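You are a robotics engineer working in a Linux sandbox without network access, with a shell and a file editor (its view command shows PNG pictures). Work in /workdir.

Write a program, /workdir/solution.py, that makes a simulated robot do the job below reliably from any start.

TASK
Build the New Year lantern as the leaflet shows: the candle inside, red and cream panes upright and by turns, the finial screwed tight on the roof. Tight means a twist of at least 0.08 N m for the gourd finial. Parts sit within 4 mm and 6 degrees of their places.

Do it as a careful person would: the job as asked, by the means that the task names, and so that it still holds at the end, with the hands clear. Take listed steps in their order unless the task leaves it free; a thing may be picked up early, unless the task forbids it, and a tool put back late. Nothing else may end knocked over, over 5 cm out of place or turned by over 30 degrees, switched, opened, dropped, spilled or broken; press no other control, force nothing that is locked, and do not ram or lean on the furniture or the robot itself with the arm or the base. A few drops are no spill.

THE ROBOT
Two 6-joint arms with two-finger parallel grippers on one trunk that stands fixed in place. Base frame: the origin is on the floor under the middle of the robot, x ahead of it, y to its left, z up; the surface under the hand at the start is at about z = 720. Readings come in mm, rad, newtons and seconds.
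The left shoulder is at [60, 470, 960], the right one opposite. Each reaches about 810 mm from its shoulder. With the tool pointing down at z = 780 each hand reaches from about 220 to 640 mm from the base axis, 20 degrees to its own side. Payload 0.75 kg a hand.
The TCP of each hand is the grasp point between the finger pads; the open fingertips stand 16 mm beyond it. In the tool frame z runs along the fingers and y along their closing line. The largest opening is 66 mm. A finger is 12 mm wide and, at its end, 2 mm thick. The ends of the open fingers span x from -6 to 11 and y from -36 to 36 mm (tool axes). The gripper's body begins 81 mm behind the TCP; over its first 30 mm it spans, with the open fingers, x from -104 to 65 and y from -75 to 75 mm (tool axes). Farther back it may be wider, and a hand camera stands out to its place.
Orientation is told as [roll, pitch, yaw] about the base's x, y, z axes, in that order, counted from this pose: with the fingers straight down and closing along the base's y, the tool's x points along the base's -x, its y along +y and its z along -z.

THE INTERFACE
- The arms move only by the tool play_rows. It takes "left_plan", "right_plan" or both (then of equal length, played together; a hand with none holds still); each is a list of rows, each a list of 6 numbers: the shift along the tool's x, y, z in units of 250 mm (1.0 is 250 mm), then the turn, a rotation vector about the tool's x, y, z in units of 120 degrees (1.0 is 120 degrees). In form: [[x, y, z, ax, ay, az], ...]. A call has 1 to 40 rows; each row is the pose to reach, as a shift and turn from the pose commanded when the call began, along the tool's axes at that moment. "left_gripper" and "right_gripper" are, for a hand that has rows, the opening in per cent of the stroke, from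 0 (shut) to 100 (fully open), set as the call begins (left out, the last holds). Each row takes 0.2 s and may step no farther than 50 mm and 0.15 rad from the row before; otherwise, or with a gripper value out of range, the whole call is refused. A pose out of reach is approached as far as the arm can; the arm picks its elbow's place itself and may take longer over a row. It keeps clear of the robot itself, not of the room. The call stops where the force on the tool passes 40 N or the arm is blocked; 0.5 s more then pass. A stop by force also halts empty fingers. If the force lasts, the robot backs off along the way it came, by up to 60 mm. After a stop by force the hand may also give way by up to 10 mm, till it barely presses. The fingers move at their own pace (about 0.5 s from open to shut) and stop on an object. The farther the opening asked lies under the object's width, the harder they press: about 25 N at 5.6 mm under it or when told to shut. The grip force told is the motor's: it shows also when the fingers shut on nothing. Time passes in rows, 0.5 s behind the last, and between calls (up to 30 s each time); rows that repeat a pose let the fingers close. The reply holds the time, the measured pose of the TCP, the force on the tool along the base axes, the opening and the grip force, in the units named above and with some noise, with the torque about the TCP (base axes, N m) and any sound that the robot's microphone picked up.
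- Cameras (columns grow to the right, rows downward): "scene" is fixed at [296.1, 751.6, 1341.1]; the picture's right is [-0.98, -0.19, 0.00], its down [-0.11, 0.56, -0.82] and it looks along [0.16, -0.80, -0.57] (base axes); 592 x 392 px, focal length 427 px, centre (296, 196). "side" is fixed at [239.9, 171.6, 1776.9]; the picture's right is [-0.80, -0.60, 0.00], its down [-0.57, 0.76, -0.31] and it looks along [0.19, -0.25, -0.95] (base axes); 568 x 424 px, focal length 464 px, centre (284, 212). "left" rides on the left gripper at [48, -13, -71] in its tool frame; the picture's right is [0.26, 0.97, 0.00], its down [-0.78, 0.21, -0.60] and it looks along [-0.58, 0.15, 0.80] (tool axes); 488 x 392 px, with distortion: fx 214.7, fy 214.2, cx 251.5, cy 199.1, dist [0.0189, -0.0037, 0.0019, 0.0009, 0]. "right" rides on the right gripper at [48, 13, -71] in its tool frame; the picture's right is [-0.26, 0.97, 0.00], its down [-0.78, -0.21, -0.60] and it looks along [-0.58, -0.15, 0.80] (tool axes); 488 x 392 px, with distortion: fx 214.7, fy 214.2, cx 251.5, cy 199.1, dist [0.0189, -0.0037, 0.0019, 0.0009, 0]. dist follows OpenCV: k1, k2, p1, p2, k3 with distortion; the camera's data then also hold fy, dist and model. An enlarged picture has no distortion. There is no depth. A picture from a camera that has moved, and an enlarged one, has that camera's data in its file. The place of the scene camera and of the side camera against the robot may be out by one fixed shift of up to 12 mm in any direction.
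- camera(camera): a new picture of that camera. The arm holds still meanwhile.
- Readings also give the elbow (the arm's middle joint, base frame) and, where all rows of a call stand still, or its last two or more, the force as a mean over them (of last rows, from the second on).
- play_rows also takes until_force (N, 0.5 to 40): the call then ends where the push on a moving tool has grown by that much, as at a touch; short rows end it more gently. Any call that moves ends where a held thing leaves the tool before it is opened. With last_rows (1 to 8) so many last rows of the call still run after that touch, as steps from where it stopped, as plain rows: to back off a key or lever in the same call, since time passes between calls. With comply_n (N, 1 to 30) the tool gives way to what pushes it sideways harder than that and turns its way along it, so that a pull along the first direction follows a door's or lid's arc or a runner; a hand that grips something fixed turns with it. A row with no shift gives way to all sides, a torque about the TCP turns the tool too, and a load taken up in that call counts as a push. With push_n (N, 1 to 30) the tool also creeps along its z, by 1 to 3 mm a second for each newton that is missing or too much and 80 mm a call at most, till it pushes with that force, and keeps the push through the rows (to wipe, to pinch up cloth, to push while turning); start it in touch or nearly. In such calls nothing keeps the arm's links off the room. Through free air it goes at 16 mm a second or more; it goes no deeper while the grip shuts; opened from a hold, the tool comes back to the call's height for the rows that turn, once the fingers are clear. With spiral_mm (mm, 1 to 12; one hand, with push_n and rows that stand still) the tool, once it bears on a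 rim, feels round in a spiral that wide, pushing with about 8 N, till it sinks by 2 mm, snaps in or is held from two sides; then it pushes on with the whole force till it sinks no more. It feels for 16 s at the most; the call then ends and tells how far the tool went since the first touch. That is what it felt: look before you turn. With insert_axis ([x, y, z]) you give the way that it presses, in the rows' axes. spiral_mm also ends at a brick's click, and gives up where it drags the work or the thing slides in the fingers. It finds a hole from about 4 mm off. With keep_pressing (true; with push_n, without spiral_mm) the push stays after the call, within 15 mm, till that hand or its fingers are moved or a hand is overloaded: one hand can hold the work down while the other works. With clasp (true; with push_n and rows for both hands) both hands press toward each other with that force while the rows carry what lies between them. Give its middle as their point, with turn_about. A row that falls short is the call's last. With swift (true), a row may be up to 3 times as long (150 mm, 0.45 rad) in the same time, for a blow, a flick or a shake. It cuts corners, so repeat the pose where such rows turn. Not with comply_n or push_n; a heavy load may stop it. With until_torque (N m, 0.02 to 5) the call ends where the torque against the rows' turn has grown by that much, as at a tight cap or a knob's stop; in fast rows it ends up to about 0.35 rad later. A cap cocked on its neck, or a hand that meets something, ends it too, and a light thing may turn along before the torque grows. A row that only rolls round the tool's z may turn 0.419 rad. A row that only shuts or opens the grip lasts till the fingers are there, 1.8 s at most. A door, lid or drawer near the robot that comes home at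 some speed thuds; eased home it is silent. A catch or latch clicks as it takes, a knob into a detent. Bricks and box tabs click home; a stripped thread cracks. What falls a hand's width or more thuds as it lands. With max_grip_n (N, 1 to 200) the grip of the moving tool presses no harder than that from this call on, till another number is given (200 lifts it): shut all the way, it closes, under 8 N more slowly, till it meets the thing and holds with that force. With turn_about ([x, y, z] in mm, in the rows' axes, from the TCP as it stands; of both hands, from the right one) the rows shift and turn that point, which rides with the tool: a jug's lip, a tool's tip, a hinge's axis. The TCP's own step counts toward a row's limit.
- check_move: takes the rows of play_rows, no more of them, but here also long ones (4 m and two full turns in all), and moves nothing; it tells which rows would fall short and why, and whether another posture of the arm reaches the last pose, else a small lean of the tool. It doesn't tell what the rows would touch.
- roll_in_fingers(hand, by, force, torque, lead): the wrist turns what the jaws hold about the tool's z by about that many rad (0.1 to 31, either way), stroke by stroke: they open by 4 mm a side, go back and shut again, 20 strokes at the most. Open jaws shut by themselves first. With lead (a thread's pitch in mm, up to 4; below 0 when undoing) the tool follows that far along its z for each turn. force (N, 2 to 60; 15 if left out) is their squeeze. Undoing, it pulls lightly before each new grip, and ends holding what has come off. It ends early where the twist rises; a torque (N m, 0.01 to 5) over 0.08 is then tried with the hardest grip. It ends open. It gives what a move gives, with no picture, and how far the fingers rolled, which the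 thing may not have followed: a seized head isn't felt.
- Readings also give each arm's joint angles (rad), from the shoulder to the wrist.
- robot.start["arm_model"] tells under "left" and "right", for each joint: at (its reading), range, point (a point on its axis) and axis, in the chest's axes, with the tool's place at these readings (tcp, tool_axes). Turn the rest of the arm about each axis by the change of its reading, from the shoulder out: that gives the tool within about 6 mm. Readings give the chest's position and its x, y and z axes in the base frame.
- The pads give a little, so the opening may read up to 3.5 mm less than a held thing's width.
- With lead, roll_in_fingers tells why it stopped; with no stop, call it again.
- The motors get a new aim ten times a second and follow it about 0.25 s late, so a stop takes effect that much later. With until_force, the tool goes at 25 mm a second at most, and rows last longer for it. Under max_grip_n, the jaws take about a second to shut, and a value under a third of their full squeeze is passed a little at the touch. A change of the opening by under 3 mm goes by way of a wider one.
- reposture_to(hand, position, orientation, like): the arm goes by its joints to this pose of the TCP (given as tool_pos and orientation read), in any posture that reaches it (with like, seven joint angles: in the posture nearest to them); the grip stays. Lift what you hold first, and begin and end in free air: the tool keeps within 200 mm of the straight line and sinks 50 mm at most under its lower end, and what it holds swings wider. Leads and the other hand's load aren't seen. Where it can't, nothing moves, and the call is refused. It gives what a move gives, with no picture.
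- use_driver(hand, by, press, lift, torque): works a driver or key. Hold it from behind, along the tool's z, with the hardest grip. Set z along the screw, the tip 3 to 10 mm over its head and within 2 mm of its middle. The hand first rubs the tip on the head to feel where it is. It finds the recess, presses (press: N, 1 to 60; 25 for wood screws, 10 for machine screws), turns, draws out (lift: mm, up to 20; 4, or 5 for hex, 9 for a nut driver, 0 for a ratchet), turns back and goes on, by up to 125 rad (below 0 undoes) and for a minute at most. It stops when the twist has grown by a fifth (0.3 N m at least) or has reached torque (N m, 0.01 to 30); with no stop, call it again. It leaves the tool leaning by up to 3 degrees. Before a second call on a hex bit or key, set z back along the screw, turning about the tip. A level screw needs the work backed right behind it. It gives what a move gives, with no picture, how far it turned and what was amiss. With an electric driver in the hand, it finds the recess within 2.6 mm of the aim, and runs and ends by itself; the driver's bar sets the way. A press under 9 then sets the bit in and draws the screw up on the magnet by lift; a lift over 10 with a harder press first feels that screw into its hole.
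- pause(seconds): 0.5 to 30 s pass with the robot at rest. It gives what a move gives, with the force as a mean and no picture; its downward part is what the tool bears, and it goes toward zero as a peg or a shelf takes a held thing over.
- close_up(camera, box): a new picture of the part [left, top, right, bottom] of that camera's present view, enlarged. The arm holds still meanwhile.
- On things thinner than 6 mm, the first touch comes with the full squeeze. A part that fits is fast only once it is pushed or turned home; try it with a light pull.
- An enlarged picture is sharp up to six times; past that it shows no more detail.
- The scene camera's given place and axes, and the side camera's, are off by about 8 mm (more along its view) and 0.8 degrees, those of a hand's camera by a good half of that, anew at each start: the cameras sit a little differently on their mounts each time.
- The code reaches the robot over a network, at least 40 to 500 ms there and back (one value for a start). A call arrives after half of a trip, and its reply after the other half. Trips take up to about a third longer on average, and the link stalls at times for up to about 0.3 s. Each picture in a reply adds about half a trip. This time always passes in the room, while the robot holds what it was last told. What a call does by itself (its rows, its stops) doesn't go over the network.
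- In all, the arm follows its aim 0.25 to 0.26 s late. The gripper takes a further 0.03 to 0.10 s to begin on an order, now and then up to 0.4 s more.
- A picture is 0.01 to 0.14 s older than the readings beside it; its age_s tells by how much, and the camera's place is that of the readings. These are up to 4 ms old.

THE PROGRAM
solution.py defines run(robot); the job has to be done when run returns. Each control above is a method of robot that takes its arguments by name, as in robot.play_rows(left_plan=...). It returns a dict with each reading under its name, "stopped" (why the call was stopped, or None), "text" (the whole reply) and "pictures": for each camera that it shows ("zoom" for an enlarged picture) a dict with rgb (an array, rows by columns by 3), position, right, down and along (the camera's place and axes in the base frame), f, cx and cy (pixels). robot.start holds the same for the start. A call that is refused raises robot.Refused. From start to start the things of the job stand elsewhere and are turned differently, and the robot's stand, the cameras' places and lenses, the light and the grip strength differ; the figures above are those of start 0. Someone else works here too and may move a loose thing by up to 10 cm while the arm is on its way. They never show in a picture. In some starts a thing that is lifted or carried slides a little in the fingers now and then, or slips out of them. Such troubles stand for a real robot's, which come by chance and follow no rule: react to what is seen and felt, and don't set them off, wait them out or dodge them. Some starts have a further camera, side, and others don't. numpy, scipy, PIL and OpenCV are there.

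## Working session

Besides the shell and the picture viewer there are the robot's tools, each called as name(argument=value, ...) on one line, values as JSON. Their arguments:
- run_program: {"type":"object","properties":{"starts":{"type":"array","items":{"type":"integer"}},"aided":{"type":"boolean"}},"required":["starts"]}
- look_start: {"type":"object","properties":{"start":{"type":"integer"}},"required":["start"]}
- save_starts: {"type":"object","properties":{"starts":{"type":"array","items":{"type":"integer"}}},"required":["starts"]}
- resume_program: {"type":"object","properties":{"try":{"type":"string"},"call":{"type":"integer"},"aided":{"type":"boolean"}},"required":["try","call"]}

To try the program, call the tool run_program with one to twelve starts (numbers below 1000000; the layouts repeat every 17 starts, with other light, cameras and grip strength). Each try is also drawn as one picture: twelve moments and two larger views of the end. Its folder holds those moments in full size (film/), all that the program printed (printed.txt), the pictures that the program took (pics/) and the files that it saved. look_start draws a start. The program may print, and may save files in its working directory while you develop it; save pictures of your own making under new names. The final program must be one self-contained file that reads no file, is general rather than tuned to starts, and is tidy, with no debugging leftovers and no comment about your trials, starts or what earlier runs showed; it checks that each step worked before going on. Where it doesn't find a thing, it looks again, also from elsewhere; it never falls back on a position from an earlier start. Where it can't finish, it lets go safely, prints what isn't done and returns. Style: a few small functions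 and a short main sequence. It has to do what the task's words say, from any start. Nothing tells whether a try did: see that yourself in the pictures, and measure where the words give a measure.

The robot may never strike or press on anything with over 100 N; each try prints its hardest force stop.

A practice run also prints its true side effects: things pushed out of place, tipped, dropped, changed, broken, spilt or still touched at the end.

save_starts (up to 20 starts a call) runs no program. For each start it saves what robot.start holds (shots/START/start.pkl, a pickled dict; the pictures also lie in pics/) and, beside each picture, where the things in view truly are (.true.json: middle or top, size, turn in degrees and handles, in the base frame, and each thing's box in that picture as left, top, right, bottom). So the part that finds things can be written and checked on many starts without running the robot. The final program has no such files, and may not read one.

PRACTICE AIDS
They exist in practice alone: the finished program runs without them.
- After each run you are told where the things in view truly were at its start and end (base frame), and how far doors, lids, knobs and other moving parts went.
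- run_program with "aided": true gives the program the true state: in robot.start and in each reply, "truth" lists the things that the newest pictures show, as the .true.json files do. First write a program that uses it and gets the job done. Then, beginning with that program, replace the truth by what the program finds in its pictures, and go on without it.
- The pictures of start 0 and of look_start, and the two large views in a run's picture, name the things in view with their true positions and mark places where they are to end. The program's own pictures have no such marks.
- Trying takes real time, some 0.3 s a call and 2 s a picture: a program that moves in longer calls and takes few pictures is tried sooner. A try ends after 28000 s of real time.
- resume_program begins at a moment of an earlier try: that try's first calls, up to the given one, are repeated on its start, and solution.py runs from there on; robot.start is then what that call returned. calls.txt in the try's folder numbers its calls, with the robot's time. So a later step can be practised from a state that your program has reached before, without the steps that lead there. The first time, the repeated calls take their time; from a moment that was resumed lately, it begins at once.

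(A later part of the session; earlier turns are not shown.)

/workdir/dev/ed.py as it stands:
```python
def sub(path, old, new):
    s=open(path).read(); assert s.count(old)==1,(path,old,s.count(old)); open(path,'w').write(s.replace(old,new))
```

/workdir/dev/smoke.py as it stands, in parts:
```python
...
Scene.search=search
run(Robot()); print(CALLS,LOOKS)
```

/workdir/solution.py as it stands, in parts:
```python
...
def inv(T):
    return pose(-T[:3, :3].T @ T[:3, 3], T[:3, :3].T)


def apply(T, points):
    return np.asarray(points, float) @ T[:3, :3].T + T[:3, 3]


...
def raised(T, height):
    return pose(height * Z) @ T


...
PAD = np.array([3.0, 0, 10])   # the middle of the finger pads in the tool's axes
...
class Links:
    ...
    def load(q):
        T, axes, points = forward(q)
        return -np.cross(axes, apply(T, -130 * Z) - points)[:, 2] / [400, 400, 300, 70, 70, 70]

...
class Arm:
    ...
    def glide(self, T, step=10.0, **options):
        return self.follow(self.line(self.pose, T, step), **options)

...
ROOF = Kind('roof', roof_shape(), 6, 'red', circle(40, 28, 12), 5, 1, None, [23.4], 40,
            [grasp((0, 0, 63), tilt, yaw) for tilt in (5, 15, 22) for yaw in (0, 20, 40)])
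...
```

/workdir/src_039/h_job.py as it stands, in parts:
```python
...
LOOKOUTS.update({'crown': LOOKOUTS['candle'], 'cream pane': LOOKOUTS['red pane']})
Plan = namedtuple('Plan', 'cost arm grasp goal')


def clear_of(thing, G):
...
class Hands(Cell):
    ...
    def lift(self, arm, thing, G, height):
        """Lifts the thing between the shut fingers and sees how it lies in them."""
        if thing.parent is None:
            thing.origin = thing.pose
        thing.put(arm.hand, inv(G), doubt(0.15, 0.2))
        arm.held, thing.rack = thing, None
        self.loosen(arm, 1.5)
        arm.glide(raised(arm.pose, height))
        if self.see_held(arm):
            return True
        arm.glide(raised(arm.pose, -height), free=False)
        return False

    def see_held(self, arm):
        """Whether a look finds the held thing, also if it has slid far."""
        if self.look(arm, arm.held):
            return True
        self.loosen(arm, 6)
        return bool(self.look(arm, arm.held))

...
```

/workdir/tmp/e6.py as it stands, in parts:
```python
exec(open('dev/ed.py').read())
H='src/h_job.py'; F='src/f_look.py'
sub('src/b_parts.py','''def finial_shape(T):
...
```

```bash
cd /workdir && cp solution_clean_039.py solution.py; for s in 94 95; do echo == $s; grep -o "^\[[0-9]* [0-9]* [0-9]*\]" runs/039_start$s/log.txt | uniq | awk 'NR%60==1{printf "%s ", $0}'; tail -n 1 runs/039_start$s/log.txt | cut -c1-100; done; grep -n "^\[4[67][0-9] " runs/039_start94/log.txt | cut -d: -f2- | cut -c1-230 | head -50; grep "weigh\|roll 0.03\|STOP" runs/039_start95/log.txt | tail -n 22 | cut -d']' -f2- | cut -c1-140
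```

```text
== 94
[0 0 0] [58 110 175] [118 241 390] [177 346 597] [235 438 830] [295 544 1084] [357 652 1270] [416 752 1456] [470 855 1653] [506 953 1829]    thing finial16 [457.4 -94.  741.1] foot 721.8 yaw -59.9 lean 0.1
== 95
[0 0 0] [61 89 168] [121 239 404] [181 337 601] [241 430 831] [300 528 1059] [364 647 1270] [429 749 1459] [485 845 1643] [543 972 1881] [598 1066 2156] [695 1190 2588] [711 1216 2629]    thing finial16 [290.4 -68.  966.2] foot 946.9 yaw 15.4 lean 0.3
[460 828 1604]     measure r base0 score 0.64 amount 703 f 461 moved [ 0.   0.  -0.2] [ 0. -0. -0.] sd [0.8 0.2 0.8] [0.1 0.1 0.1]
[460 828 1604]     measure r crown14 score 0.75 amount 1045 f 461 moved [-0.   0.3 -0.4] [ 0. -0.  0.] sd [0.3 0.7 0.4] [0.1 0.1 0.1]
[460 828 1604]    steer l base0 True before [-0.9  0.4 -0.1] [ 0.2  0.1 -0.3] after [-1.1  0.4 -0.3] [ 0.2  0.2 -0.3]
[460 828 1604]   steered True
[461 831 1610]      move l 6 by [  1.  12.  16.   1. -33.  -3.] miss [ 0.5 -4.   6.1  4.  -1.6 -3.5]
[462 834 1617]      move l 6 by [ -1.  16.  10.  -5. -27.   4.] miss [ 0.2 -2.4 -1.5 -1.9  1.6  1.9]
[462 834 1617]   pressed True [ 0.1 -0.4  0.8] [-0.1 -0.  -0.1] force [2.4, -7.8, 1.1]
[462 834 1617]   release at [ 0.1 -0.4  0.8] [-0.1 -0.  -0.1]
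[463 835 1621]   grip l 28 width 28.1 force 0.1 moved [-0.1  0.5 -0.1] [-0.2  0.   0.1]
[464 837 1624]      move l 7 by [ -0. -34. -56.   2.  90.  -3.] miss [ 0.4  0.2 -3.1 -1.3  4.   3.6]
[465 837 1626]     measure l base0 score 0.75 amount 326 f 352 moved [-0.1  0.  -0.2] [ 0.  0. -0.] sd [0.5 0.6 0.7] [0.1 0.1 0.3]
[465 837 1626]     measure l crown14 score 0.72 amount 783 f 352 moved [ 0.2 -0.2 -0. ] [ 0.2  0.1 -0. ] sd [0.8 0.8 1.1] [1.5 1.5 0.7]
[466 837 1628]     measure r base0 score 0.64 amount 703 f 489 moved [-0.2 -0.  -0.2] [ 0. -0. -0.] sd [0.8 0.3 0.8] [0.1 0.1 0.2]
[466 837 1628]     measure r crown14 score 0.71 amount 1349 f 489 moved [-0.1  0.7 -0.3] [0.  0.  0.1] sd [0.4 0.7 0.6] [0.2 0.2 0.2]
[466 837 1628]   inspect 1 crown14 True [-0.1  0.   0.1] [0.2 0.1 0. ] hand [-49.75 -33.51  44.6 ]
[466 837 1628]   left True [-0.1  0.   0.1] [0.2 0.1 0. ] middle [-0.04  0.01  0.14]
[466 837 1628] FITTED True crown14 at [290.78 -71.09 876.67] in host [ -0.     0.07 148.14] off 0.1 lean 0.2
[466 837 1628] STATE saved 466
[466 837 1628] STATE saved 466
[466 837 1628] STEP put_roof
[467 844 1636]   travel l [ 188.  134. 1036.] err [-2.2  1.  -0.4] [ 0.  -0.3 -0. ] q [-1.23 -0.24  2.1   0.11  0.45 -0.2 ] cpu 0.1
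[467 844 1636] FIT roof15
[467 844 1636] TAKE roof15 at [ 615.87 -313.97  724.81] cost 0.17
[467 844 1636]   plan r tilt 15 z 63 q [ 0.28  1.    1.03 -0.04  0.85  0.13] goal [290.78 -71.09 876.67] [ 0.99  0.44  1.45  0.14  1.02 -0.53]
[468 852 1648]   travel r [ 616. -314.  841.] err [ 0.6 -1.2 -0.6] [ 0.2  0.1 -0.1] q [ 0.29  0.93  1.01 -0.07  0.93  0.08] cpu 0.2
[469 852 1650]     measure r roof15 score 0.80 amount 879 f 369 moved [ 0.1 -0.3 -0.3] [-0.2 -0.2  0.1] sd [1.4 1.3 1. ] [0.5 0.5 1. ]
[470 855 1653]      move r 8 by [   1.   67.   31.   -2. -103.    6.] miss [-0.6  0.   5.5  1.7 -3.9 -2.6]
[471 855 1654]     measure r roof15 score 0.75 amount 740 f 294 moved [-0.4  0.3  0.1] [ 0.1 -0.  -0. ] sd [0.4 0.4 0.5] [0.2 0.2 0.2]
[471 855 1654]    steer r roof15 True before [ 1.4 -0.2  1.3] [-0.1  0.1 -0.1] after [ 1.1 -0.3  1.4] [-0.   0.1 -0.1]
[471 855 1654]   steered True
[472 857 1657]   grip r 0 width 23.0 force 26.9 moved [ 0.1  0.1 -0. ] [-0.  -0.1  0. ]
[473 860 1662]      move r 8 by [  0. -70. -30.   3. 100.  -5.] miss [ 0.5  3.7 -1.4 -3.1  3.9  2. ]
[474 860 1663]     measure r roof15 score 0.77 amount 669 f 281 moved [ 0.3 -0.4 -5.2] [0.  0.2 0.6] sd [2.7 1.1 1.5] [0.9 2.1 0.7]
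[474 860 1663]   lifted roof15 True pad in thing [-0.36  0.29 67.88] lean 0.5
[475 867 1677] STOPPED play_rows stopped in row 29 (right hand): the held thing left the tool; the commanded pose is now the measured one
[475 867 1677]    text: stopped in row 29 (right hand): the held thing left the tool; the commanded pose is now the measured one
[476 867 1678] SLIPPED the roof slipped out roof15 believed [290.47 -71.19 914.41] width 0.0
[476 867 1678] STATE saved 476
[476 867 1678] FIND AGAIN roof15 [290.47 -71.19 914.41]
[477 871 1684]   travel r [ 217. -188.  982.] err [ 0.3  0.  -0.1] [-0.  -0.  -0.2] q [ 1.08 -0.15  2.07 -0.04  0.78 -0.02] cpu 0.1
[477 871 1684] STATE saved 477
[478 871 1692]  guesses right roof 76 [0.5  0.46 0.45 0.45 0.43 0.43 0.42 0.41]
[479 871 1699]   confirm roof [275.  172.5 725. ] False 0.05  
     weigh -1.6
     weigh 22.6
     weigh 25.6
     roll 0.03 q6 1.956 -> 1.971 lag 14.8 torque [-0.5, 0.4, 0.14] force [5.0, 6.9, 30.9] w 14.3 grip 23.4
     weigh 25.4
     roll 0.03 q6 1.971 -> 2.005 lag 11.4 torque [0.02, 0.27, 0.14] force [0.3, -3.0, 22.7] w 14.3 grip 23.3
     weigh 24.1
     weigh 24.1
     weigh 26.9
     roll 0.03 q6 2.007 -> 2.023 lag 15.0 torque [-0.02, 0.18, 0.17] force [-2.4, -6.1, 23.0] w 13.9 grip 23.0
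     weigh 26.3
     roll 0.03 q6 2.023 -> 2.054 lag 14.1 torque [0.13, 0.13, 0.17] force [0.6, 0.9, 25.5] w 14.3 grip 23.2
     weigh 25.5
     roll 0.03 q6 2.054 -> 2.082 lag 16.0 torque [-0.03, 0.25, 0.16] force [2.4, 2.3, 29.6] w 14.3 grip 22.7
     weigh 27.8
     roll 0.03 q6 2.082 -> 2.117 lag 11.4 torque [-0.04, 0.27, 0.19] force [2.3, 2.4, 28.6] w 14.3 grip 22.5
     weigh 27.4
     roll 0.03 q6 2.117 -> 2.141 lag 17.3 torque [-0.14, 0.28, 0.16] force [1.8, 3.3, 29.1] w 14.3 grip 23.4
     weigh 27.2
     roll 0.03 q6 2.141 -> 2.178 lag 10.8 torque [0.17, 0.13, 0.16] force [0.8, -0.5, 26.1] w 14.3 grip 23.4
     weigh 25.8
     roll 0.03 q6 2.178 -> 2.201 lag 17.0 torque [0.22, 0.1, 0.22] force [-3.1, -4.1, 23.6] w 14.3 grip 22.7
```

View /workdir/runs/039_start94/film.png

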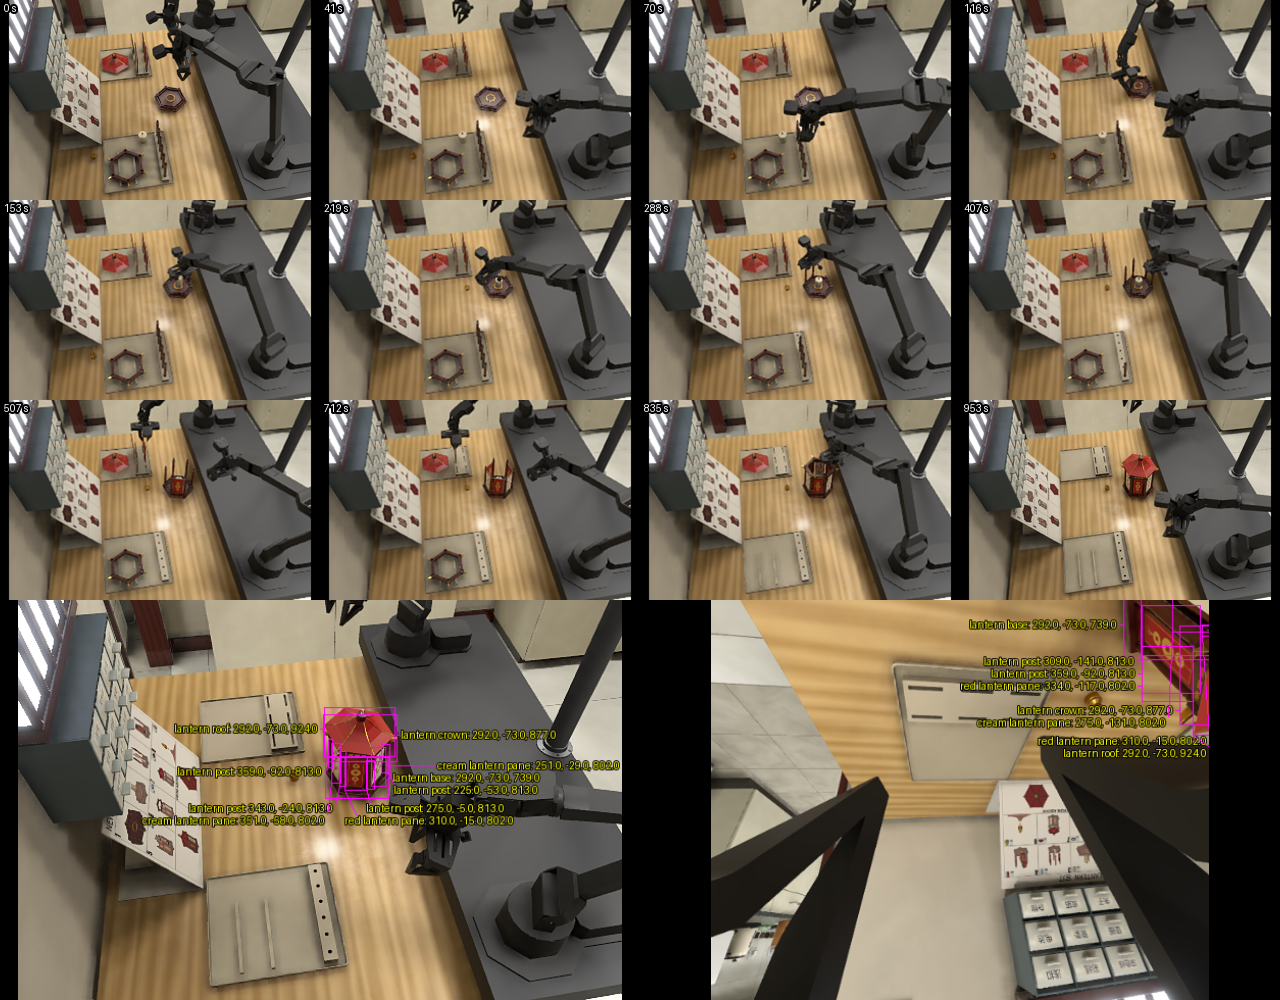

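```bash
cd /workdir; cmp solution.py solution_clean_039.py && echo clean; grep -h "lifted roof" runs/03[0-9]_start*/log.txt | cut -d']' -f2- | sed 's/.*thing//' | awk '{printf "%s|", $0}' | cut -c1-2600; echo; sed -n 166,209p src/f_look.py; python3 - <<'E'
import json,glob,numpy as np
for f in sorted(glob.glob('/workdir/runs/039_start94/pics/*_zoom.json'))[-26:-12]:
    j=json.load(open(f)); print(f[-13:-10],np.round(j['position']).astype(int).tolist(),int(j['f']),end=' | ')
E
```

```text
clean
 [-0.89  0.45 62.16] lean 0.4| [ 0.21  0.04 61.4 ] lean 0.4| [-0.35  0.23 61.27] lean 0.3| [-0.9   0.47 61.79] lean 0.1| [-0.83  0.07 62.48] lean 0.5| [-0.37  0.15 62.06] lean 0.5| [ 0.86 -0.15 63.43] lean 0.1| [-1.25  0.6  61.97] lean 0.4| [ 0.03  0.03 62.19] lean 0.3| [-0.55  0.1  61.4 ] lean 0.5| [ 0.42  0.14 61.98] lean 0.4| [-0.55  0.23 63.11] lean 0.3| [ 0.58 -0.43 63.32] lean 0.2| [-1.18  0.46 63.65] lean 0.4| [-0.29  0.26 62.6 ] lean 0.3| [-0.34  0.11 62.16] lean 0.1| [-0.21  0.18 62.77] lean 0.4| [-0.56  0.58 62.17] lean 0.2| [-0.9   1.03 64.24] lean 0.3| [ 0.09  0.07 61.33] lean 0.2| [-1.29  0.03 62.35] lean 0.6| [ 0.42 -0.12 63.25] lean 0.3| [ 1.18  0.1  64.47] lean 0.4| [ 0.06  0.44 64.71] lean 0.4| [ 0.62 -0.14 62.83] lean 0.1| [ 0.15  0.05 63.18] lean 0.5| [-0.09  0.19 63.72] lean 0.5| [-0.44  0.47 61.85] lean 0.7| [-0.1   0.1  64.73] lean 0.2| [-1.54  0.58 61.37] lean 0.2| [ 0.64 -0.03 63.35] lean 0.2| [ 1.81  0.84 65.74] lean 0.5| [-0.02  0.16 62.17] lean 0.5| [ 0.66 -0.53 64.96] lean 0.1| [-1.2   0.45 62.83] lean 0.6| [ 0.92 -0.24 63.81] lean 0.3| [-0.35 -0.01 62.27] lean 0.4| [-0.08  0.17 63.11] lean 0.4| [ 0.    0.15 62.8 ] lean 0.3| [-0.69  0.35 62.44] lean 0.2| [-0.13  0.13 62.82] lean 0.2| [ 0.11  0.09 63.18] lean 0.3| [-0.03  0.12 63.07] lean 0.2| [-1.27  0.56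 62.02] lean 0.4| [-0.71  0.35 61.37] lean 0.1| [-0.05  0.13 61.5 ] lean 0.5| [ 0.19  0.13 62.3 ] lean 0.5| [-0.36  0.29 67.88] lean 0.5| [ 0.93  0.1  63.59] lean 0.4|


    def confirm(self, arm, kind, T):
        """Looks closely whether a missing thing of this kind stands about there, and takes it in if so."""
        thing = self.missing(kind)[0]
        thing.kind, thing.rack = kind, kind.rack
        thing.put(arm.camera, inv(arm.camera.pose) @ T, doubt([4, 4, 2], [thing.kind.askew + 0.4] * 2 + [3]))
        view = self.zoom(arm, thing)
        if view is None:
            return False
        start, _, spread = self.known.relate(arm.camera, thing)
        start, score, _ = track(view, thing.shape, start, spread, self.blockers(arm, thing))
        if score < self.GOOD or view.tint(thing.kind.tint, apply(start, thing.kind.skin)).mean() < 0.5:
            return False
        thing.expect(T, 40, 20 * (thing.kind.turns < ROUND))
        T, _, spread = self.known.relate(arm.camera, thing)
        noise = model_noise(thing.shape, start)
        found, score, info = fit(view, thing.shape, start, T, spread + noise, self.blockers(arm, thing))
        twin = any(t.found and apart(t.pose, arm.camera.pose @ found) < 20 for t in self.things if t.parent is None)
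        thing.found = score >= self.GOOD + 0.05 and not twin
        if thing.found:
            self.known.correct(arm.camera, thing, found, info, noise)
        return thing.found

    def taken(self, arm, kind, T):
        """Whether things already found stand there, or in front of it."""
        skin, eye = apply(T, kind.skin), arm.camera.pose[:3, 3]
        hidden = np.zeros(len(skin), bool)
        for t in (t for t in self.things if t.found):
            hidden |= t.shape.hides(apply(inv(t.pose), skin), apply(inv(t.pose), eye), 2.0)
        return hidden.mean() > 0.45

    def search(self, arm, kinds):
        """Looks for the missing things of these kinds from where the hand is, near ones first."""
        if not self.missing(*kinds):
            return
        view, eye, misses = arm.picture(), arm.camera.pose[:3, 3], 0
        guesses = [(score - length(T[:3, 3] - eye) / 400, kind, T) for kind in kinds if self.missing(kind)
                   for score, T in self.guesses(arm, view, kind) if score > 0.35]
        for _, kind, T in sorted(guesses, key=lambda guess: -guess[0]):
            if misses < 4 and self.missing(kind) and not self.taken(arm, kind, T):
                misses += not self.confirm(arm, kind, T)

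    def missing(self, *kinds):
        return [thing for thing in self.all(*kinds) if not thing.found]
501 [201, -25, 990] 304 | 502 [124, -329, 1035] 421 | 504 [202, -25, 962] 314 | 505 [124, -329, 1035] 454 | 507 [201, -24, 956] 314 | 508 [124, -329, 1035] 461 | 514 [202, -25, 970] 352 | 515 [124, -329, 1035] 489 | 518 [550, -314, 898] 369 | 520 [550, -314, 852] 294 | 523 [549, -314, 896] 281 | 527 [173, -248, 1024] 216 | 528 [173, -248, 1024] 1075 | 531 [391, -375, 1025] 216 | 
```

```bash
cd /workdir && python3 - <<'E'
exec(open('dev/ed.py').read())
sub('src/h_job.py','''        """Lifts the thing between the shut fingers and sees how it lies in them."""
''','''        """Lifts the thing between the shut fingers and sees how it lies in them; if it hangs badly, lowers it again."""
''')
sub('src/h_job.py','''        if self.see_held(arm):
            return True
        arm.glide(raised(arm.pose, -height), free=False)
''','''        if self.see_held(arm) and (thing.kind is not ROOF or apply(inv(thing.T), PAD)[2] < KNOB_END):
            return True
        arm.glide(raised(arm.pose, -height), free=False)
''')
sub('src/h_job.py','''Plan = namedtuple('Plan', 'cost arm grasp goal')
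''','''Plan = namedtuple('Plan', 'cost arm grasp goal')
KNOB_END = 66.5   # pads higher than this on the roof have all but left its knob
''')
E
python3 dev/build.py && diff solution_clean_039.py solution.py
sed 's/^run(Robot())/_l=Hands.see_held; _n=[0]\ndef _s(s,arm):\n    if arm.held.kind is ROOF and not _n[0]: _n[0]=1; arm.held.T=arm.held.T@pose(-5*Z); print("roof slid")\n    return _l(s,arm)\nHands.see_held=_s\nrun(Robot())/' dev/smoke.py > dev/smoke_slide.py
(timeout 70 python3 dev/smoke.py 0 > tmp/s0.txt 2>&1 & timeout 70 python3 dev/smoke_slide.py 3 > tmp/s1.txt 2>&1; wait); cat tmp/s0.txt tmp/s1.txt; grep -n "open(\|pickle\|truth\|log(" solution.py | head
```

```text
1125a1126
> KNOB_END = 66.5   # pads higher than this on the roof have all but left its knob
1226c1227
<         """Lifts the thing between the shut fingers and sees how it lies in them."""
---
>         """Lifts the thing between the shut fingers and sees how it lies in them; if it hangs badly, lowers it again."""
1233c1234
<         if self.see_held(arm):
---
>         if self.see_held(arm) and (thing.kind is not ROOF or apply(inv(thing.T), PAD)[2] < KNOB_END):
The lantern is built.
{'repo': 3, 'rows': 297, 'pause': 36} [240]
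roof slid
The lantern is built.
{'repo': 3, 'rows': 305, 'pause': 36} [243]
337:            r, g, b = np.log(self.image + 14).transpose(2, 0, 1)
347:            small = np.log(cv2.resize(self.image, None, fx=1 / cell, fy=1 / cell, interpolation=cv2.INTER_AREA) + 14)
```

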